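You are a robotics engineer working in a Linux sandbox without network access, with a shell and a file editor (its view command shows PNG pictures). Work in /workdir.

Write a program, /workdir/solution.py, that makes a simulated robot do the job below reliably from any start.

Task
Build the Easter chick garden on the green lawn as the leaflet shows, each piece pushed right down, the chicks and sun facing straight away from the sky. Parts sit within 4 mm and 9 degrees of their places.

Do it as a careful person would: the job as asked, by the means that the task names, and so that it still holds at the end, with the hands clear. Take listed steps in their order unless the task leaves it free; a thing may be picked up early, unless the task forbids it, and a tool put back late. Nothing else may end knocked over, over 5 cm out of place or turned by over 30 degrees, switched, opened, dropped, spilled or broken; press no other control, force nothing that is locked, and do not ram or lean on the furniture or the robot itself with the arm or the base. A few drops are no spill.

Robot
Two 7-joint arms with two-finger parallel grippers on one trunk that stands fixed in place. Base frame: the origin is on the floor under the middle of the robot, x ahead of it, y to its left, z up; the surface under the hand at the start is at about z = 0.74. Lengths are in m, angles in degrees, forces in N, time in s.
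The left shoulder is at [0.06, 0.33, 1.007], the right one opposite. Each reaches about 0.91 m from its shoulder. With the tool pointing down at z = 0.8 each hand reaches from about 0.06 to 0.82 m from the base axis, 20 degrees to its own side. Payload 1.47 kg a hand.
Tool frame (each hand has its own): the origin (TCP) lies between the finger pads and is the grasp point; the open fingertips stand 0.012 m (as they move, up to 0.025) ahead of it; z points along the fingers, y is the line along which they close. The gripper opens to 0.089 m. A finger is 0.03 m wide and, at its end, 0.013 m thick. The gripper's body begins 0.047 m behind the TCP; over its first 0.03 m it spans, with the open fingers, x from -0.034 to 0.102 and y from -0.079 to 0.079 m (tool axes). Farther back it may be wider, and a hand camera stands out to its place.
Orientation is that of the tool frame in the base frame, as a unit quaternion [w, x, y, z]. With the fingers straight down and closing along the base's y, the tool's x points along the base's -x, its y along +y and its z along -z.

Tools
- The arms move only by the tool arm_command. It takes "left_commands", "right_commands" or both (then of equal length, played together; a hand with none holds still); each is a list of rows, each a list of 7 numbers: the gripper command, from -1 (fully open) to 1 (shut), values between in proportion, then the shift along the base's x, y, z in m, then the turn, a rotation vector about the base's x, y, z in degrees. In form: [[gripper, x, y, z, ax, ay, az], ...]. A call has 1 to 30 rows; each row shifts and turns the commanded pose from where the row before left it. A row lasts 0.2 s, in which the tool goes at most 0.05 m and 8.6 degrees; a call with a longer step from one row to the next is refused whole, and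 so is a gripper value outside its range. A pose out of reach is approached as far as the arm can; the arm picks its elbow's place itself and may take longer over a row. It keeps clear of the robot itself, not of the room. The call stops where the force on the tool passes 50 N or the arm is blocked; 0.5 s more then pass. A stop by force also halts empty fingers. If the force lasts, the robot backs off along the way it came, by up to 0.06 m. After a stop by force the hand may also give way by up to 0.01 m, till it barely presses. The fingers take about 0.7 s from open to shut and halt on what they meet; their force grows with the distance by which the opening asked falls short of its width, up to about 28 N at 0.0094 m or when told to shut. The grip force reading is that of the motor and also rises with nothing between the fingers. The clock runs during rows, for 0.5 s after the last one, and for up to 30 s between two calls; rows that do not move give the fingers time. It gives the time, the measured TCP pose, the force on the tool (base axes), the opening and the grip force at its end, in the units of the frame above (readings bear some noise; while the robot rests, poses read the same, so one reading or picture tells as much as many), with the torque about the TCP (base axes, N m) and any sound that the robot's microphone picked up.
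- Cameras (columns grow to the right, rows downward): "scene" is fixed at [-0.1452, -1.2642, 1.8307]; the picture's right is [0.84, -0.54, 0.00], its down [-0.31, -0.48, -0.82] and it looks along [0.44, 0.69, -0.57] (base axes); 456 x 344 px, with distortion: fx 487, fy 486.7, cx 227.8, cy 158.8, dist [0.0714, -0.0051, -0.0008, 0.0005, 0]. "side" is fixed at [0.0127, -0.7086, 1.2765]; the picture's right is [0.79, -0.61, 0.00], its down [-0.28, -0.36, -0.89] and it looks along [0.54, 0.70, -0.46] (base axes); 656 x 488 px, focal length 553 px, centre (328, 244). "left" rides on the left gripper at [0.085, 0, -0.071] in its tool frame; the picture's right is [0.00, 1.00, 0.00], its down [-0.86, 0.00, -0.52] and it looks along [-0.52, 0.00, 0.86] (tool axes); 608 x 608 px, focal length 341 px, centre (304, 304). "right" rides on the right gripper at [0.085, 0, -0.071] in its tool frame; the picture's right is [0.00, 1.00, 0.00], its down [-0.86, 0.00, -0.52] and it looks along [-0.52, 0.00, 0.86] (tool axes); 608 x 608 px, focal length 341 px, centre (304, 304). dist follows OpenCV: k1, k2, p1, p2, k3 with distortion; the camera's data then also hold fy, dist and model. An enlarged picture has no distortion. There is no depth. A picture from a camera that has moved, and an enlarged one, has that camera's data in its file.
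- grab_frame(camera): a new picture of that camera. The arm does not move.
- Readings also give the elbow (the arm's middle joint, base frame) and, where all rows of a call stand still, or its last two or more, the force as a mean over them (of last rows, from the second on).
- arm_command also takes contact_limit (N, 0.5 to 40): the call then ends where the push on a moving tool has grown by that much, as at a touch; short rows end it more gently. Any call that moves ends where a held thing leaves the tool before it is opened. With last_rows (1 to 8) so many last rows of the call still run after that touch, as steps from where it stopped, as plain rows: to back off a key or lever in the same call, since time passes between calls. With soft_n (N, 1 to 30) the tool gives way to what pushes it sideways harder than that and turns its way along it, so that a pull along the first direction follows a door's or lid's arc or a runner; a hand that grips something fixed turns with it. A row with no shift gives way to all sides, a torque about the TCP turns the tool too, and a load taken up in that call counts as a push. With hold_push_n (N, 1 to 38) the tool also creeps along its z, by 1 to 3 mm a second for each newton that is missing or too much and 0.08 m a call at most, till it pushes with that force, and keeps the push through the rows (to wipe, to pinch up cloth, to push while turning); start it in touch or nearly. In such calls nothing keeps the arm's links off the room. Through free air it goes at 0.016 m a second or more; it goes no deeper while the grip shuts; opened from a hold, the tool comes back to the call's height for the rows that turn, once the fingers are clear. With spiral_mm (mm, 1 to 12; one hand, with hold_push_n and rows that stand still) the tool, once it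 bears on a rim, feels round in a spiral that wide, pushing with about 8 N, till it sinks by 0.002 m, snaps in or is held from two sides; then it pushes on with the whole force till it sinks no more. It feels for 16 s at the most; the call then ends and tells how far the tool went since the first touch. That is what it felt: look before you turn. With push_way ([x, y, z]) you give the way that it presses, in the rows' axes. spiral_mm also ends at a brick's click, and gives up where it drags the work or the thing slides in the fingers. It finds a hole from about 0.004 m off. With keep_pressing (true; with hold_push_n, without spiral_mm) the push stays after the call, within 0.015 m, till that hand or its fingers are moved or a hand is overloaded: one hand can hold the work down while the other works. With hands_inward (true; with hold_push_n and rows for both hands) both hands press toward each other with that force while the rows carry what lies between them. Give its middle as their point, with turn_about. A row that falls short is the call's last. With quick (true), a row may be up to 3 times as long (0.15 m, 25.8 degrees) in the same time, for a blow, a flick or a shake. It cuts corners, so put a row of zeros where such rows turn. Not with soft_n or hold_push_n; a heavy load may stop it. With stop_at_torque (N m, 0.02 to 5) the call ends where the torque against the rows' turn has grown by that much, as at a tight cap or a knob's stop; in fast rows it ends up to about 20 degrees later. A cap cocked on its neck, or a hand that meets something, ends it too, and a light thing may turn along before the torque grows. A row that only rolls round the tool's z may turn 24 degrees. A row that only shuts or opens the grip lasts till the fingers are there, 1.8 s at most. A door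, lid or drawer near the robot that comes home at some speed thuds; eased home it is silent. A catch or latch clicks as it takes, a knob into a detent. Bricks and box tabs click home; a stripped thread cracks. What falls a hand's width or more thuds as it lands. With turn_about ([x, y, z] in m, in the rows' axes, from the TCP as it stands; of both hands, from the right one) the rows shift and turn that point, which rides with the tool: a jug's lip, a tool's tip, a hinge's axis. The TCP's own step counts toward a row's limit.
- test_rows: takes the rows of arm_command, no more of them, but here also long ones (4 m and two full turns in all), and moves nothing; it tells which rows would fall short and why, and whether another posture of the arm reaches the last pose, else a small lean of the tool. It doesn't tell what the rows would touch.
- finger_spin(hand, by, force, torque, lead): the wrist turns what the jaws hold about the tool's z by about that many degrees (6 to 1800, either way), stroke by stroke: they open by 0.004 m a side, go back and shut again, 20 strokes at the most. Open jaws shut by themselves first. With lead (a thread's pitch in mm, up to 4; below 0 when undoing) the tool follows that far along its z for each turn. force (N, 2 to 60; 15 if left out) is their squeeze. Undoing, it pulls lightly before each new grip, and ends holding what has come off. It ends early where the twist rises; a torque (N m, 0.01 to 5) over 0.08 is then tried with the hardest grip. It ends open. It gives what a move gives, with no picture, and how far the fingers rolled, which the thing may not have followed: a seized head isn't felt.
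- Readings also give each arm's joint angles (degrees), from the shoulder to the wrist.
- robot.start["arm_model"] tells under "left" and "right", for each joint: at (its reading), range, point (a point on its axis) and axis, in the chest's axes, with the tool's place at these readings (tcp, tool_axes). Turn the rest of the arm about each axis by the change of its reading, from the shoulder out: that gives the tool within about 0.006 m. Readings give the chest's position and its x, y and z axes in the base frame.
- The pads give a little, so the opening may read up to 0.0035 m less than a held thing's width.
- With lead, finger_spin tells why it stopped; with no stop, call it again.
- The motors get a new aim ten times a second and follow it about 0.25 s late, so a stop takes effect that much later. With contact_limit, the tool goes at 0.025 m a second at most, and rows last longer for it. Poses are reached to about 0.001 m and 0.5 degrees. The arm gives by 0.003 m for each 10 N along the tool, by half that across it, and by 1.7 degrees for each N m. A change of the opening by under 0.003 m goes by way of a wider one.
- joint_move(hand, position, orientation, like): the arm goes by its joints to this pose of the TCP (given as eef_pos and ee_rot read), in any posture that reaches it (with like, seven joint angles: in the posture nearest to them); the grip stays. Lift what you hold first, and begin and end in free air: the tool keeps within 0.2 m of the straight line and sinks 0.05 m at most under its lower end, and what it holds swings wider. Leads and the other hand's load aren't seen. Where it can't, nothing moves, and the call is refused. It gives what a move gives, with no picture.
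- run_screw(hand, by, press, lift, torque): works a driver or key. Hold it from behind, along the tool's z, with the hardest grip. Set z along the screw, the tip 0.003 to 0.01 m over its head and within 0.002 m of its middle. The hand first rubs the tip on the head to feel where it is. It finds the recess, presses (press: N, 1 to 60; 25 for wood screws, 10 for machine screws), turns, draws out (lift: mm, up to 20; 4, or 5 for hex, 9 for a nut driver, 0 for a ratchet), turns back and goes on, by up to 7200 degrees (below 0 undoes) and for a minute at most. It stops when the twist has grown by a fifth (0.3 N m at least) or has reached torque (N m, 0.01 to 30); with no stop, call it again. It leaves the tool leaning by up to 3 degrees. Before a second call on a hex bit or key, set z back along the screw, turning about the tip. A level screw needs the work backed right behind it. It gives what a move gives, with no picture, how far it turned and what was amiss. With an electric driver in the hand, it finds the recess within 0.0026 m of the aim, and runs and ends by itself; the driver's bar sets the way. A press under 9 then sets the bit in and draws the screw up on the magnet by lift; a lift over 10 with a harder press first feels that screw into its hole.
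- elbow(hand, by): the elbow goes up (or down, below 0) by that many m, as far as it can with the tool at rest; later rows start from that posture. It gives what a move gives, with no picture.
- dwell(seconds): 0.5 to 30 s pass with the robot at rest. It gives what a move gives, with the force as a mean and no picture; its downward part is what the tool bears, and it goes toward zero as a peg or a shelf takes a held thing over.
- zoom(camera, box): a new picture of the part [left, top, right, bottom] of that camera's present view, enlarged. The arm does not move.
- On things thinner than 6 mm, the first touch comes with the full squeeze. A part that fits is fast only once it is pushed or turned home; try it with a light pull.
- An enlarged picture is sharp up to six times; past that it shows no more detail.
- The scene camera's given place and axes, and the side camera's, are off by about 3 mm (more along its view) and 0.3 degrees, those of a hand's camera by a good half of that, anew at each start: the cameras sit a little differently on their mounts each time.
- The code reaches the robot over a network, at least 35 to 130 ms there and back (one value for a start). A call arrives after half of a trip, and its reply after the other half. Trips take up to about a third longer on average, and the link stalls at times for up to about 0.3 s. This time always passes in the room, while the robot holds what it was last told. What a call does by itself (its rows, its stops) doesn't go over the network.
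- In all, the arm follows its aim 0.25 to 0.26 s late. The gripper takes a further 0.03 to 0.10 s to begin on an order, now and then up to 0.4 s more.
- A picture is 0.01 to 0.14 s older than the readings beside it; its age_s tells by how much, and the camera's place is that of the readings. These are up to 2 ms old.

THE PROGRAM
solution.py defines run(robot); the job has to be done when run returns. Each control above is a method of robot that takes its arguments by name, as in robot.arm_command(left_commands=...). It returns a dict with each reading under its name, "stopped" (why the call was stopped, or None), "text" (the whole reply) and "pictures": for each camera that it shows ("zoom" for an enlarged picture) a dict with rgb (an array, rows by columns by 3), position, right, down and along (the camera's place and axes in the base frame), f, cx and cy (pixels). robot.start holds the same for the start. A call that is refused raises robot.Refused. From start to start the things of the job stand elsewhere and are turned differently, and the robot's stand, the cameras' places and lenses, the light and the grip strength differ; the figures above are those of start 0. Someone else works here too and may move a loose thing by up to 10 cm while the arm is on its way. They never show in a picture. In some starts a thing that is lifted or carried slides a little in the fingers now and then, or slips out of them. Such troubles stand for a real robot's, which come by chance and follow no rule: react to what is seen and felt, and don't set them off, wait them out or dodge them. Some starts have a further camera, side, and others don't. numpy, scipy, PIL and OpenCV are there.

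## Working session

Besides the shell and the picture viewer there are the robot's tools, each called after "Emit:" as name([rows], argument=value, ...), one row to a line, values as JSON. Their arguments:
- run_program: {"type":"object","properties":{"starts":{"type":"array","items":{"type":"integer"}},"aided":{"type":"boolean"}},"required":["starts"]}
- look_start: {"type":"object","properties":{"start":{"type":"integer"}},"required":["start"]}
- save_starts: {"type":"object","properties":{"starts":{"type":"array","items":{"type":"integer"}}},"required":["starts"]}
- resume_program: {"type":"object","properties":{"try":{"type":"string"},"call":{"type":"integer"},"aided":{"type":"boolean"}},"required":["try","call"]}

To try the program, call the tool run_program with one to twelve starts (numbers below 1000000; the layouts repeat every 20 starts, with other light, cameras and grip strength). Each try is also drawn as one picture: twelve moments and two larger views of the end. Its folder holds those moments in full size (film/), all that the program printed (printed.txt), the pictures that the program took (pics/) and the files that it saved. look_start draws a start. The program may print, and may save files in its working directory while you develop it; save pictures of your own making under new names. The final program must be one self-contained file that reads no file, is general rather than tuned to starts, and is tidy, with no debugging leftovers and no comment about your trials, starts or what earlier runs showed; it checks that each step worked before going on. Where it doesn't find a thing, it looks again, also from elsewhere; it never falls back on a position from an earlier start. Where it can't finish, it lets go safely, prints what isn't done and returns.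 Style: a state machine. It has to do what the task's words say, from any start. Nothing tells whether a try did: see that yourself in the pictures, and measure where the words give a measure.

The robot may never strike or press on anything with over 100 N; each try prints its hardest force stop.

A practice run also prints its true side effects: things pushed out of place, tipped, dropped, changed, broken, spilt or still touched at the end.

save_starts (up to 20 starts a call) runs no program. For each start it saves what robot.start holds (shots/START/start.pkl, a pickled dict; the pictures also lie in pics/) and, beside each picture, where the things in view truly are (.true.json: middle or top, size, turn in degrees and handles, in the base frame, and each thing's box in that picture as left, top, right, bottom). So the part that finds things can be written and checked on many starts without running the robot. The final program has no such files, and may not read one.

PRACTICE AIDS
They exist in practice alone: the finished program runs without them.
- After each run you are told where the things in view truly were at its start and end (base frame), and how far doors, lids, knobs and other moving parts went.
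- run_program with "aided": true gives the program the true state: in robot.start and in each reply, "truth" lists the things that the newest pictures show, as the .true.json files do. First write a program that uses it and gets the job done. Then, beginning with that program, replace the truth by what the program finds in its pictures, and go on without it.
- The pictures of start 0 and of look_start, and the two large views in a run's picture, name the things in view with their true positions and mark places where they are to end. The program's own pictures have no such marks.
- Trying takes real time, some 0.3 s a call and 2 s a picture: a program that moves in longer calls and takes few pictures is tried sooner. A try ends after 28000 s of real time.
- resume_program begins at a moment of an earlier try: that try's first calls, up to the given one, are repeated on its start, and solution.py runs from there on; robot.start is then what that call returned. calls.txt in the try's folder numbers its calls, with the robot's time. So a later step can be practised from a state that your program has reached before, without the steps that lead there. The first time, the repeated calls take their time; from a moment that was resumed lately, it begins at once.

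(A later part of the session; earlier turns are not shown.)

```bash
cd /workdir && cut -c1-200 runs/017_start48/log.txt | grep -v "  seek\|found 20\|probe\|level\| lawn \|push\| gap \|backed\|untwist\| fits " | sed 's/Grip(point=//; s/axis=//; s/array//; s/  */ /g' | awk '{print}' | head -230
```

```text
 77 #34 == nest [-4. 50. 0.] 0
 91 #38 pick left cost 2.96 0.45 heading 90.16 lean 0.0 (0, 0, 15), ([-1., 0., 0.]), width=50) False seen True [1.1 0.4 0. ] 0.7
 108 #44 carry insert [1000.0, 2.5] False
 141 #59 check nest 2 [ 1.5 -0.2 1.5] [ 0.7 -0.8 -0. ] 0.54 true [-0.5 1.8 -0.7] yaw 0 tilt 0
 141 #59 == egg [-4. 50. 13.5] 0
 150 #61 pick left cost 10.79 0.0 heading 89.84 lean 0.0 (0, 0, 25), ([-1., 0., 0.]), width=30) False seen True [-0.1 -0.3 0. ] 0.78
 164 #66 carry insert [1000.0, 12.3] False
 189 #77 check egg 2 [-0.3 0.4 1.1] [-0.4 0.4 0. ] 0.8 true [-0.2 1.2 -0.5] yaw -0 tilt 0
 189 #77 == sun [108. 68. 0.] 0
 196 #79 pick left cost 15.14 0.0 heading 89.74 lean 45.0 (0, 0, 102), (0, 1, 0), width=8) False seen True [-0.2 0.3 -0. ] 0.57
 212 #85 carry insert [1000.0, 4.3] False
 246 #100 check sun 2 [ 0.5 0.7 -0.5] [ 0.3 0.1 -1.7] 0.52 true [-0.9 1. 0.6] yaw 2 tilt 0
 246 #100 == sky [ 0. 98. 0.] 0
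 256 #102 pick left cost 7.19 0.0 heading 180.0 lean 35.0 (0, 0, 108), (0, 1, 0), width=5) False seen True [0. 0.5 0. ] 0.79
 269 #107 carry insert [1000.0, 4.5] False
 307 #122 check sky 2 [-0.4 0.4 0.1] [-0.1 -0.1 -0.1] 0.86 true [-1. -0.1 0.1] yaw 0 tilt 0
 307 #122 == red tulip [-112. 60. 0.] 0
 328 #126 pick right cost 3.4 0.0 heading -165.16 lean 15.0 (0, 0, 43.5), ([-0.3, 1. , 0. ]), width=22) False seen True [ 0. -0.2 -0. ] 0.69
 348 #133 FORCED DROP red tulip 0.22 [ 631.5 -298.1 999.9]
 352 #135 SETBACK carry forced
 354 #136 == red tulip [-112. 60. 0.] lost 1
 388 #145 realign [0.1 0.1 0. ] [ 0. 0. -0.] 0.72
 464 #164 found [ 654.6 -347.5 776.4] up [ 0.3 -0.9 0.2] front [-0.8 -0.4 -0.6] 0.93 true [ 0.4 -0.5 -0.4] yaw -49 tilt 81
 464 #164 == red tulip [-112. 60. 0.] 1
 494 #169 pick right cost 338.77 2.8 heading -72.52 lean 10.71 (0, 0, 42), ([-0.7, -0.7, 0. ]), width=22) True seen True [-0.4 0.4 0. ] 0.78
 511 #176 ground True 1.57 0.15 [-0.9, 0.9, 0.1]
 520 #180 carry put_down [1000.0, inf, inf, inf] True
 544 #186 == red tulip [-112. 60. 0.] lost 2
 583 #196 realign [-0.1 0. 0. ] [-0. -0. 0.1] 0.77
 661 #217 found [ 521.2 -108.5 789.3] up [-0.5 0.8 0.2] front [-0.8 -0.4 -0.5] 0.94 true [-0.2 -0.5 -0.3] yaw -92 tilt 81
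 661 #217 == red tulip [-112. 60. 0.] 2
 692 #222 pick right cost 37.96 4.51 heading -58.4 lean 35.01 (0, 0, 42), ([-0.5, 0.9, 0. ]), width=22) True seen True [ 0.7 0.4 -0. ] 0.79
 705 #227 ground True -0.25 0.12 [0.0, -0.6, 1.1]
 714 #231 carry insert [1000.0, 6.1] True
 748 #240 realign [-0.2 0.1 0. ] [-0. -0. 0.] 0.74
 754 #241 carry insert [1000.0, 6.1] True
 766 #245 carry insert [1000.0, 5.3] False
 809 #259 check red tulip 2 [-0.2 0.2 -0.8] [-0.6 0.6 0. ] 0.84 true [ 0.6 -0.3 0.2] yaw 134 tilt 0
 809 #259 == purple tulip [-62. 62. 0.] 0
 820 #261 pick right cost 9.09 0.0 heading -180.23 lean 15.0 (0, 0, 43.5), ([0., 1., 0.]), width=22) False seen True [ 0.2 -0. -0. ] 0.74
 835 #266 carry insert [1000.0, 7.7] False
 864 #278 check purple tulip 2 [ 0.1 0. -1. ] [-0.3 0.3 -0. ] 0.63 true [-0.1 -0.1 0.5] yaw -0 tilt 0
 864 #278 == pink tulip [55. 60. 0.] 0
 875 #280 pick right cost 12.15 0.0 heading -194.95 lean 25.0 (0, 0, 43.5), ([-0.3, -1. , 0. ]), width=22) False seen True [ 0.2 0.2 -0. ] 0.63
 896 #289 carry insert [1000.0, 10.6] False
 928 #303 check pink tulip 2 [ 0.1 -0. -1. ] [-0.4 -0.2 0. ] 0.47 true [-0.2 -0.3 0.6] yaw -0 tilt 0
 928 #303 == purple tulip [-112. -60. 0.] 0
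 938 #305 pick right cost 0.01 0.0 heading -89.84 lean 0.0 (0, 0, 43.5), ([-1., 0., 0.]), width=22) False seen True [ 0.3 0.6 -0. ] 0.73
 956 #312 carry insert [1000.0, 0.0] False
 986 #325 check purple tulip 2 [-0.1 -0. -0.5] [-0.6 -0.7 -0. ] 0.8 true [ 0.8 -0.5 0.2] yaw -0 tilt 0
 986 #325 == red tulip [112. -60. 0.] 0
 994 #327 pick right cost 0.01 0.0 heading -90.16 lean 0.0 (0, 0, 43.5), ([-1., 0., 0.]), width=22) False seen True [-0.1 -0.1 -0. ] 0.7
 1009 #333 carry insert [1000.0, 0.0] False
 1039 #346 check red tulip 2 [ 0. -0.7 -0.7] [-0.4 -0.5 -0. ] 0.79 true [ 0.5 -0.4 0.6] yaw -0 tilt 0
 1039 #346 == chick body [-72. -5. 0.] 0
 1046 #348 pick right cost 1.15 0.29 heading -35.02 lean 0.0 (0, 0, 23.5), ([-1., 0., 0.]), width=46) False seen True [-0.5 -0.1 0. ] 0.83
 1064 #355 FORCED DROP chick body -0.09 [ 570.5 -262.6 851.2]
 1068 #357 SETBACK carry forced
 1077 #361 == chick body [-72. -5. 0.] lost 1
 1109 #370 realign [-0.1 0.1 0. ] [-0. -0. 0.] 0.72
 1184 #389 found [ 571.7 -262.8 783.8] up [0. 0. 1.] front [-0.8 0.6 -0. ] 0.73 true [-100.7 1.8 -0.8] yaw 56 tilt 0
 1184 #389 == chick body [-72. -5. 0.] 1
 1212 #394 pick right cost 1.16 0.29 heading -35.64 lean 0.0 (0, 0, 23.5), ([-1., 0., 0.]), width=46) False seen True [-0.1 0. 0. ] 0.82
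 1231 #401 carry insert [1000.0, 0.6] False
 1256 #412 check chick body 2 [-0.2 -0.3 -0.5] [0.3 0.5 0.2] 0.66 true [ -70.4 -308.3 -13.2] yaw 20 tilt 0
 1256 #412 == chick body [72. -5. 0.] 0
 1266 #414 pick right cost 3.61 0.29 heading -159.08 lean 15.0 (0, 0, 23.5), ([-1., 0., 0.]), width=46) False seen True [-0. 0.5 -0. ] 0.61
 1286 #422 FORCED DROP chick body -0.21 [ 467. -263.7 848.9]
 1290 #424 SETBACK carry forced
 1298 #428 == chick body [72. -5. 0.] lost 1
 1333 #437 realign [-0.6 -0.1 -0. ] [-0. -0. 0.] 0.74
 1408 #456 found [ 467.9 -241.2 787.3] up [-0.1 0.7 0.7] front [-0.9 -0.3 0.2] 0.74 true [-0.9 -0.8 -0.3] yaw 6 tilt 47
 1408 #456 == chick body [72. -5. 0.] 1
 1433 #460 pick right cost 71.64 2.8 heading -261.52 lean 19.64 (0, 0, 20), ([-0.1, -1. , 0.2]), width=43) False seen True [-0.3 -0.3 0. ] 0.66
 1450 #466 carry restore [1000.0, inf, 61.5, inf] True
 1489 #476 realign [ 0.4 -0.1 0. ] [-0. -0. 0.1] 0.81
 1494 #477 carry restore [1000.0, inf, 61.5, inf] True
 1505 #481 carry restore [1000.0, inf, 74.1, inf] False
 1540 #492 == chick body [72. -5. 0.] lost 2
 1573 #501 realign [-0.1 -0.1 0. ] [-0. -0. 0.] 0.87
 1647 #520 found [ 469.1 -262.9 783.1] up [0. 0.1 1. ] front [ 0.9 0.5 -0. ] 0.68 true [-0.1 -0.1 -0.1] yaw -1 tilt 0
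 1647 #520 == chick body [72. -5. 0.] 2
 1673 #524 pick right cost 3.16 0.29 heading -152.93 lean 0.0 (0, 0, 23.5), ([-1., 0., 0.]), width=46) False seen True [-0.4 -0.2 0. ] 0.57
 1691 #531 carry insert [1000.0, 2.6] False
 1719 #542 check chick body 2 [-0.1 0.4 -0.2] [ 0.2 0.9 -0.4] 0.65 true [-0.1 -0.1 -0.3] yaw 0 tilt 0
 1719 #542 == chick body [ 0. -40. 0.] 0
 1729 #544 pick right cost 0.85 0.29 heading -170.24 lean 0.0 (0, 0, 23.5), ([-1., 0., 0.]), width=46) False seen True [ 0.2 0.7 -0. ] 0.74
 1748 #551 FORCED DROP chick body 0.02 [ 668.4 -255.3 976.7]
 1752 #553 SETBACK carry forced
 1754 #554 == chick body [ 0. -40. 0.] lost 1
 1788 #563 realign [0.3 0.2 0. ] [ 0. -0. 0.] 0.69
 1867 #584 found [ 678. -288.6 791.4] up [ 0.2 -1. -0. ] front [-1. -0.2 0. ] 0.81 true [-136. 191.6 4.6] yaw -10 tilt 0
 1867 #584 == chick body [ 0. -40. 0.] 1
 1892 #588 pick right cost 141.2 7.14 heading -238.43 lean 36.74 (0, 0, 20), ([ 0.2, -0.9, 0.3]), width=43) False seen True [-0.2 -0. 0. ] 0.63
 1914 #597 carry restore [1000.0, inf, 57.9, inf] True
 1953 #607 realign [ 0.4 -0.1 0. ] [-0. -0. -0.] 0.83
 1958 #608 carry restore [1000.0, inf, 56.9, inf] True
 1972 #612 carry restore [1000.0, inf, 56.9, inf] False
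 2017 #622 == chick body [ 0. -40. 0.] lost 2
 2054 #631 realign [0.2 0.1 0. ] [-0. -0. 0.] 0.82
 2144 #652 found [ 671.1 -260.3 783.6] up [-0. 0. 1.] front [-0. -1. 0.] 0.73 true [-129.1 163.3 12.4] yaw -87 tilt 0
 2144 #652 == chick body [ 0. -40. 0.] 2
 2176 #657 pick right cost 1.76 0.29 heading -92.75 lean 0.0 (0, 0, 23.5), ([-1., 0., 0.]), width=46) False seen True [0.1 0.6 0. ] 0.77
 2192 #663 carry insert [1000.0, 1.5] False
 2223 #676 check chick body 2 [-0.2 0.2 -0.7] [-0.3 -0.1 -0.2] 0.46 true [ 34.9 -72.5 0.2] yaw 0 tilt 0
 2223 #676 == chick head [-72. -5. 44.3] 0
 2230 #678 pick right cost 0.55 0.0 heading -150.45 lean 0.0 (0, 0, 16.5), ([-1. , -0.3, 0. ]), width=31) False seen True [-0.1 -0.1 0. ] 0.66
 2250 #685 carry insert [1000.0, 0.3] False
 2282 #699 check chick head 2 [-0.2 0.1 -1. ] [ 0.2 -0.2 -4. ] 0.49 true [ -69.2 -385.8 -56.8] yaw -26 tilt 0
 2282 #699 == chick head [72. -5. 44.3] 0
 2292 #701 pick right cost 0.74 0.0 heading -45.65 lean 0.0 (0, 0, 16.5), ([-1. , 0.3, 0. ]), width=31) False seen True [-0.3 -0.1 0. ] 0.67
 2308 #707 carry insert [1000.0, 0.5] False
 2335 #719 check chick head 2 [-0.4 0.8 -1. ] [ 0.2 -0.2 -0.1] 0.59 true [ 0.1 -0.6 0.3] yaw 1 tilt 0
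 2335 #719 == chick head [ 0. -40. 44.3] 0
 2342 #721 pick right cost 0.96 0.0 heading -64.68 lean 0.0 (0, 0, 16.5), ([-1. , 0.3, 0. ]), width=31) False seen True [-0.4 -0.4 0. ] 0.61
 2362 #729 carry insert [1000.0, 0.8] False
 2391 #742 FAULT chick head 2 [-0.6 0.6 -0.9] [ 0.4 -0.2 10.2] 0.62 true [ 35.2 -71.9 0.3] yaw -9 tilt 0
 2428 #752 FAULT chick head 4 [-0.4 0.5 0. ] [ 0.8 0. 10.6] 0.55 true [ 35.3 -71.7 -0.6] yaw -10 tilt 0
 2428 #752 == chick head [ 0. -40. 44.3] lost 1
 2463 #761 realign [0.1 0.3 0. ] [ 0. -0. -0.] 0.74
 2547 #782 found [500.8 -24.9 833.6] up [-0. -0.1 1. ] front [-1. -0.2 -0. ] 0.56 true [ 35.2 -72.1 -0.6] yaw -10 tilt 0
 2547 #782 == chick head [ 0. -40. 44.3] 1
 2573 #786 pick right cost 0.51 0.0 heading -154.46 lean 0.0 (0, 0, 16.5), ([-1. , -0.3, 0. ]), width=31) False seen True [-0.2 0. -0. ] 0.37
 2591 #793 carry insert [1000.0, 0.2] False
 2621 #807 check chick head 2 [-0.3 0.3 -1.3] [ 0.7 -0.4 -1.2] 0.48 true [ 35.6 -72.7 0.7] yaw 2 tilt 0
 2621 #807 == wicket [ 0. -98. 0.] 0
 2636 #810 pick left cost 9.64 0.0 heading 269.84 lean 0.0 (0, 0, 45), (0, 1, 0), width=3) False seen True [0.1 0.4 0. ] 0.67
 2654 #817 carry insert [1000.0, 8.2] False
 2691 #831 check wicket 2 [-0.5 -0.5 -0.8] [2.1 0.3 0.4] 0.54 true [-0.5 -1. 1. ] yaw -0 tilt 3
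 2691 #831 == fence panel [-88. -98. 0.] 0
 2700 #833 pick left cost 2.39 0.0 heading 179.43 lean 0.0 (0, 0, 43.5), (0, 1, 0), width=3) False seen True [ 0.4 -1.9 -0. ] 0.61
 2716 #839 FORCED DROP fence panel -0.11 [505.3 276.5 869.4]
 2720 #841 SETBACK carry forced
 2729 #845 == fence panel [-88. -98. 0.] lost 1
 2764 #854 realign [ 0.6 0.4 -0. ] [-0. -0. 0.1] 0.83
 2865 #875 found [506.1 240.4 768.9] up [ 0. -1. 0.] front [-0. 0. 1.] 0.77 true [-0.1 -0.4 0.1] yaw 180 tilt 90
 2865 #875 == fence panel [-88. -98. 0.] 1
 2912 #879 pick left cost 73.66 18.06 heading 180.34 lean 0.0 (39.2, 0, 19.5), (0, 0, 1), width=71) True seen True [0.6 1.4 0. ] 0.87
 2923 #882 ground True 0.69 3.95 [0.3, -0.3, -0.2]
 2934 #886 carry hand_over [1000.0, inf, inf, 40.6] True
 2947 #890 carry hand_over [1000.0, inf, inf, 40.6] False
 2971 #892 SETBACK hand_over the piece has left the fingers
 2973 #893 == fence panel [-88. -98. 0.] lost 2
 3008 #902 realign [0.6 0.5 0. ] [-0. -0. 0.1] 0.75
 3106 #923 found [517.9 28. 812.2] up [0.1 0.4 0.9] front [ 0.2 0.9 -0.4] 0.78 true [0.1 0. 0.8] yaw -179 tilt 26
 3106 #923 == fence panel [-88. -98. 0.] 2
 3160 #929 pick left cost 13.28 0.0 heading 169.41 lean 25.34 (39, 0, 43.5), (0, 1, 0), width=3) False seen True [ 0. -0.6 -0. ] 0.69
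 3181 #936 carry insert [1000.0, 2.8] True
 3218 #945 realign [ 0.6 0.2 -0. ] [-0. -0. 0.1] 0.77
 3224 #946 carry insert [1000.0, 4.6] True
 3235 #950 carry insert [1000.0, 3.0] False
 3275 #964 check fence panel 2 [-0.7 0.7 -1.5] [ 0.4 -2.3 0.2] 0.76 true [-0.2 -1.1 1.7] yaw 180 tilt 0
 3275 #964 == fence panel [ 88. -98. 0.] 0
 3284 #966 pick left cost 3.19 0.0 heading 180.34 lean 0.0 (0, 0, 43.5), (0, 1, 0), width=3) False seen True [ 0.7 -2.3 -0. ] 0.75
 3302 #972 FORCED DROP fence panel -0.07 [505.2 322.6 868.6]
 3306 #974 SETBACK carry forced
 3315 #978 == fence panel [ 88. -98. 0.] lost 1
 3350 #987 realign [ 0.3 0.1 -0. ] [ 0. -0. 0.2] 0.71
 3452 #1008 found [505.6 284.3 768.8] up [-0. -1. 0.] front [-0. 0. 1.] 0.78 true [-0.6 -0.3 0.2] yaw 180 tilt 90
 3452 #1008 == fence panel [ 88. -98. 0.] 1
 3488 #1012 pick left cost 63.85 17.24 heading 180.0 lean 0.0 (-39.2, 0, 19.5), (0, 0, 1), width=71) True seen True [0.4 0.8 0. ] 0.68
 3503 #1017 ground True 0.79 3.95 [-0.7, -0.2, 1.9]
 3507 #1019 SETBACK pick the left arm stopped: stopped in row 1 (left hand): the force on the tool passed its limit at 50 N (the readings are from after the stop); the commanded pose is now the measu
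 3514 #1022 == fence panel [ 88. -98. 0.] lost 2
 3550 #1031 realign [ 0.8 0.1 -0. ] [ 0. -0. 0.2] 0.68
 3631 #1050 found [506.2 270.2 769.1] up [-0. -1. 0.] front [-0. 0. 1.] 0.76 true [-0.2 -0.2 -0.1] yaw -180 tilt 90
 3631 #1050 == fence panel [ 88. -98. 0.] 2
 3665 #1054 pick left cost 64.58 17.98 heading 179.77 lean 0.0 (-39.2, 0, 19.5), (0, 0, 1), width=71) True seen True [0.3 0.4 0. ] 0.69
 3677 #1058 ground True 0.69 3.95 [1.0, 1.0, 0.7]
 3688 #1062 carry hand_over [1000.0, inf, inf, 41.9] True
 3700 #1066 carry hand_over [1000.0, inf, inf, 45.1] False
 3724 #1069 hand over [44.4, 3.6, -14.3, 113.0, 32.0, 52.9, -163.2] [24.9, 6.0, -27.8, 109.2, 62.3, 80.4, -24.8] (-44, 0, 24), (0, 1, 0), width=3) 70.7 86.25
 3730 #1071 at [-1. -0.4 -0.5] low a turn about the tool's z of: [200.0, -140.0] chest position: [-0.0001, -0.0002, 1.0071] chest axes: [[1.0, 0.0, 0.0001], [0.0, 1.0, 0.0], [-0.0001, 0.0, 1.0]] s
 3742 #1077 SETBACK hand_over the right arm stopped: stopped in row 1 (left hand): the held thing left the tool; the commanded pose is now the measured one
 3744 #1078 == fence panel [ 88. -98. 0.] lost 3
 3777 #1087 realign [0.7 0.2 0. ] [-0. -0. 0.3] 0.77
 3874 #1106 found [570.3 21.8 825.5] up [ 0.4 -0.5 -0.7] front [-0. -0.8 0.6] 0.74 true [-0.3 0.2 -0.5] yaw -56 tilt 135
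 3874 #1106 == fence panel [ 88. -98. 0.] 3
 3874 #1106 no room
 3874 #1106 == fence panel [-148. -5. 0.] 0
 3920 #1110 pick left cost 0.46 0.0 heading 180.0 lean 0.0 (0, 0, 43.5), (0, 1, 0), width=3) False seen True [ 0.9 -1.8 -0. ] 0.74
 3939 #1117 carry insert [1000.0, 0.0] False
 3976 #1130 check fence panel 2 [ 0.2 -0.2 -0.9] [-0.5 0.5 -0. ] 0.62 true [-1. 0.3 0.8] yaw 0 tilt 1
 3976 #1130 == fence panel [ 88. -98. 0.] 3
 3976 #1130 no room
 3976 #1130 == fence panel [148. -5. 0.] 0
 3990 #1132 pick left cost 3.58 0.0 heading 179.88 lean 25.0 (0, 0, 43.5), (0, 1, 0), width=3) False seen True [-0.5 -0.6 0. ] 0.47
 4007 #1138 carry insert [1000.0, 1.6] False
 4039 #1150 check fence panel 2 [-0.2 -1.5 -0.6] [-1.8 0.3 0. ] 0.68 true [-0.6 1.3 0.6] yaw -0 tilt 0
 4039 #1150 == fence panel [ 88. -98. 0.] 3
 4039 #1150 no room
 4080 #1158 check nest 3 [0.2 1.5 0.8] [-0.5 0.8 -0. ] 0.54 true [-1.2 0.6 -0. ] yaw -0 tilt 0
 4080 #1158 check egg 3 [0.1 1.2 1.7] [-0.6 -0. -0. ] 0.68 true [-0. 0.4 -1.2] yaw -0 tilt 0
 4080 #1158 check sun 3 [-0.9 2.3 -0.7] [0.1 1.3 3.4] 0.39 true [-1.8 -0.3 0.8] yaw -3 tilt 0
 4080 #1158 check sky 3 [0.4 0.6 0.1] [-0.2 -0.1 -0.1] 0.85 true [-0.3 0.7 0.1] yaw 0 tilt 0
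 4080 #1158 check red tulip 3 [ 0. 0.8 -0.8] [ 0. -0.2 0. ] 0.6 true [-0.5 0.3 1. ] yaw 134 tilt 0
 4080 #1158 FAULT purple tulip 3 [ 0.2 0.1 -0.2] [-0. -0. -0.] 0.11 true [1.2 1.5 0.5] yaw 1 tilt 5
 4080 #1158 check pink tulip 3 [ 0.3 1. -1.1] [-0. -0.5 0. ] 0.63 true [-0.7 0.5 1.4] yaw -0 tilt 0
 4080 #1158 check purple tulip 3 [-0.5 0.8 0.5] [-0.4 0.7 0. ] 0.65 true [-0.7 0.1 0. ] yaw -0 tilt 0
 4080 #1158 check red tulip 3 [ 0.6 0.5 -0.6] [-0.3 -0.4 -0. ] 0.65 true [-0.2 0.9 1.2] yaw -0 tilt 0
 4080 #1158 check chick body 3 [-0.2 1.7 2.5] [-1.3 -2.9 2.9] 0.7 true [ -1.5 -145.7 -2.3] yaw -3 tilt 0
 4080 #1158 check chick body 3 [0.4 1.5 0.5] [0.5 0.8 0. ] 0.79 true [-0.8 -0. -0.3] yaw -0 tilt 0
 4080 #1158 FAULT chick body 3 [0.1 1.1 0.7] [ 0.6 0.9 37.6] 0.78 true [ 34.9 -73.4 -0.5] yaw -38 tilt 0
 4080 #1158 FAULT chick head 3 [-1.3 2.4 5.3] [ -1.4 -1.5 -14.1] 0.27 true [ -2.6 -146.2 -5.4] yaw 15 tilt 0
 4080 #1158 check chick head 3 [ 0.1 1.2 -0.1] [-0.1 0. 0.6] 0.6 true [-1. 0.6 0.3] yaw 0 tilt 0
 4080 #1158 FAULT chick head 3 [0.1 1. 0.4] [ 0.3 0.7 23.5] 0.61 true [ 33.9 -69.5 -0.2] yaw -23 tilt 0
 4080 #1158 check wicket 3 [ 0.4 -1.8 -1.2] [0.2 0.3 1.2] 0.78 true [ 0.2 -0.1 1.4] yaw -1 tilt 3
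 4080 #1158 check fence panel 3 [-0.2 0.6 0. ] [-0.6 0.5 0.1] 0.69 true [-0.4 0.3 0.1] yaw 180 tilt 0
 4080 #1158 check fence panel 3 [-0.1 0.2 -0.5] [0.4 0.3 0.4] 0.57 true [-0.7 0.3 0.4] yaw -0 tilt 0
 4080 #1158 check fence panel 3 [ 0.5 -1.1 -0.3] [-0.9 0.6 0. ] 0.69 true [-1.3 1.1 0.4] yaw -0 tilt 0
 4117 #1166 check purple tulip 4 [-0.6 1. 0.5] [-3.4 -2.1 -0. ] 0.62 true [-0.8 0. -0.2] yaw 1 tilt 5
 4151 #1175 FAULT chick body 4 [0.4 1.1 0.3] [ 0.6 0.5 37.3] 0.77 true [ 35. -73.1 -0.1] yaw -37 tilt 0
 4186 #1184 FAULT chick head 4 [-0.2 2.3 1.6] [ -2.2 -0.5 -22.2] 0.18 true [ -2.7 -145.6 -1.8] yaw 23 tilt 0
 4220 #1193 FAULT chick head 4 [0. 0.8 0.3] [ 0.1 0.2 23.6] 0.52 true [ 34. -69.6 -0.1] yaw -23 tilt 0
 4220 #1193 == chick body [ 0. -40. 0.] lost 3
 4254 #1202 realign [ 0.5 0.6 -0. ] [ 0. -0. 0.] 0.67
 4341 #1223 found [508.1 -24.9 796.1] up [-0. 0. 1.] front [-0.8 -0.6 -0. ] 0.64 true [ 34.9 -73.1 -0.1] yaw -37 tilt 0
 4341 #1223 == chick head [-72. -5. 44.3] lost 1
 4384 #1232 realign [ 0.6 0.7 -0. ] [ 0. -0. 0.1] 0.72
 4469 #1253 found [541.2 53. 834.5] up [0.1 0.1 1. ] front [-1. 0.1 0. ] 0.61 true [ -5.2 -150. -1.5] yaw 4 tilt 0
 4469 #1253 == chick head [ 0. -40. 44.3] lost 2
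 4512 #1262 realign [ 0.8 0.9 -0. ] [ 0. -0. 0.] 0.74
 4606 #1286 found [501.5 -26.4 833.5] up [ 0. -0.1 1. ] front [-0.9 -0.4 -0. ] 0.54 true [ 34.5 -70.6 -0.5] yaw -23 tilt 0
 4606 #1286 == chick body [ 0. -40. 0.] 3
 4606 #1286 no room
 4606 #1286 == chick head [-72. -5. 44.3] 1
 4606 #1286 no room
 4641 #1293 check nest 3 [-0.1 0.7 2.5] [-2.7 1.5 0. ] 0.56 true [ 0.1 -0.3 -2.5] yaw -0 tilt 0
 4641 #1293 check egg 3 [0.1 1.2 1.2] [-0.5 -0.2 0. ] 0.68 true [ 0.6 -0.2 -1.4] yaw -0 tilt 0
 4641 #1293 check sun 3 [ 0.3 1.5 -0.2] [-0.1 0.7 4.1] 0.43 true [-0.7 -0.3 -0.4] yaw -4 tilt 0
```

```bash
cd /workdir && cat dev/mock.py; cat dev/m4.py | head -30; grep "held \| gap \|backed" runs/017_start48/log.txt | awk '$1>2900 && $1<3750' | cut -c1-120; python -c "
import cv2,numpy as np
ims=[cv2.imread('runs/017_start48/'+f) for f in sorted(__import__('os').listdir('runs/017_start48')) if f.startswith('fit_387') or f.startswith('fit_370')]
cv2.imwrite('v/a.png',cv2.resize(np.hstack(ims),None,fx=.5,fy=.5,interpolation=cv2.INTER_AREA))"
```

```text
import sys,pickle,numpy as np,os,time
os.chdir('/tmp'); sys.path.insert(0,'/workdir'); sys.path.insert(0,'/workdir/dev')
import solution as S
from solution import *
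class R:
    def __init__(s):
        s.start=pickle.load(open('/workdir/shots/0/start.pkl','rb'))
r=R(); S._R.append(Link(r)); g=Gardener(r)
def P_(x, y, yaw): return shift(x, y, 768) @ turn('z', yaw)
TRUE = [(SKY, P_(580, 367, 0)), (SUN, P_(710, 215, -90)), (WICKET, P_(639, 215, -90)), (NEST, P_(550, 212, -90)), (EGG, P_(460, 212, -90))] + [(PANEL, P_(x, y, 0)) for x in (505, 655) for y in (276, 321)] \
  + [(c, P_(x, -405, -90)) for c, x in zip((RED,PURPLE,PURPLE,RED,PINK), (456, 518, 580, 642, 704))] + [(BODY, P_(x, -262, a - 90)) for x, a in ((470, 20), (570, -35), (670, 10))] + [(HEAD, P_(x, -340, a - 90)) for x, a in ((470, -30), (570, 15), (670, -50))]
L=shift(545,-25,781)@turn('z',-90)
for a in g.arms: a.lawn=L
rel=Relief.__new__(Relief); rel.cells=c=grid(*TABLE,[768]); h=np.full(len(c),741.)
h[(c[:,0]>420)&(c[:,0]<740)&(((c[:,1]>162)&(c[:,1]<390))|((c[:,1]>-440)&(c[:,1]<-215)))]=768
h[(abs(apply(inv(L),c)[:,:2])<LAWN_SIZE/2).all(1)]=781; rel.lawn=L; rel.heights=h.reshape(len(TABLE[0]),-1); g.relief=rel
pieces=[Piece(k,T,1,T) for k,T in TRUE]
for p in g.places:
    p.piece=min((q for q in pieces if q.kind is p.kind),key=lambda q:norm(q.middle-(L@p.pose)[:3,3])); pieces.remove(p.piece)
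def plan(p):
    g.place=p; t0=time.time(); pl=g.planner(); best=(np.inf,None,None)
    for arm in g.arms:
        if arm.side*(p.piece.middle[1]+25)>-190:
            cost,gr=pl.picking(arm,best[0]-3); best=(cost,gr,arm) if gr else best
    cost,gr,arm=best
    if not gr: return f'{p.kind.name:13s} NO GRASP {time.time()-t0:.1f}s', 'none'
    G=p.piece.pose@inv(gr.hold.pose); h=arm.unwound(G,90*arm.side); w=gr.hold.grip.width
    o=[(*pl.placing(arm,gr.hold,h),'insert'),(1000,None,'down')]
    if o[0][0]>45: o+=[(*pl.parking(arm,gr.hold,h),'park'),(*pl.passing(arm,gr.hold),'pass')]
    c,T,what=min(o,key=first)
    s=f"{p.kind.name:13s} {arm.name:5s} from {G[:2,3].round()} w {w} gc {gr.cost:.1f} gr {int(gr.grounded)} lean {lean_of(G@DOWN):3.0f} pick {h:5.0f} room {clearance(G,gr.opening,pl.obstacles,way_out(G)):4.1f} {what} {c:.1f}"
    if what in('insert','park'):
        T=T@inv(gr.hold.pose); s+=f" place {arm.unwound(T,h):5.0f} lean {lean_of(T@DOWN):3.0f} room {clearance(T,w+12,pl.obstacles,way_out(T)):4.1f} {pl.ascent(T,gr.hold)[0]:.1f} {np.array(pl.ascent(T,gr.hold)[1][:2]).round()}"
    if what=='pass':
        gv,tk=T; tk=tk.hold; tp=gv@gr.hold.pose@inv(tk.pose); s+=f" give {gv[:3,3].round()} h {yaw_of(gv@DOWN):.0f} l {lean_of(gv@DOWN):.0f} take {tp[:3,3].round()} h {yaw_of(tp@DOWN):.0f} l {lean_of(tp@DOWN):.0f} {gr.hold.grip.point} {tk.grip.point}"
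    return s+f" cost {cost:.1f} {time.time()-t0:.1f}s", what
if __name__=='__main__':
    for p in g.places:
        print(plan(p)[0]); p.piece.pose=L@p.pose
from mock import *
rng=np.random.default_rng(0)
def lay(i,tilt,roll,xy):
    p=g.places[i]; old=p.piece.pose; T=turn('z',rng.uniform(0,360))@turn('x',tilt)@turn('z',roll); s=p.kind.solid
    T=shift(*xy-apply(T,s.middle)[:2])@T; pts=apply(T,s.cloud); p.piece.pose=shift(z=(rel.under(pts)-pts[:,2]).max())@T
    print(tilt,plan(p)[0],flush=True); p.piece.pose=old
cases=[(0,180,0),(1,105,0),(1,80,0),(4,81,0),(9,131,0),(9,90,90),(9,50,90),(12,150,30),(12,110,0),(12,57,80),(15,90,0),(16,90,0),(2,93,0)]
for c in cases[int(sys.argv[1])::2]: lay(*c,np.array([520,-60.]))
  2925 #883   backed 0.14 [1.0, -0.1, 0.0]
  2929 #885 gap 71.3 force [0.7, -1.2, 0.1]
  2947 #890 held [ 1.  -1.  -0.5] [ 0.2 -0.1  0.1] 0.46 gap 70.8
  2973 #893 gap 0.2 at [480.   11.7 979.7]
  3176 #935 gap 2.8 force [-0.4, 0.8, 0.1]
  3235 #950 held [0.5 0.  0.7] [-0.   0.2 -0. ] 0.72 gap 2.8
  3298 #971 gap 2.7 force [0.0, -2.0, -0.5]
  3308 #975 gap 0.0 at [505.1 322.5 868.4]
  3505 #1018   backed -1.16 [0.0, -0.1, -0.3]
  3679 #1059   backed 0.14 [0.3, 0.4, -0.2]
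  3684 #1061 gap 70.7 force [0.5, -0.2, 0.7]
  3700 #1066 held [ 6.8  4.  56.2] [  -4.1 -141.5    4.6] 0.68 gap 70.7
  3742 #1077 SETBACK hand_over the right arm stopped: stopped in row 1 (left hand): the held thing left the tool; the co
  3744 #1078 gap 0.1 at [ 488.4  -12.  1009.4]
```

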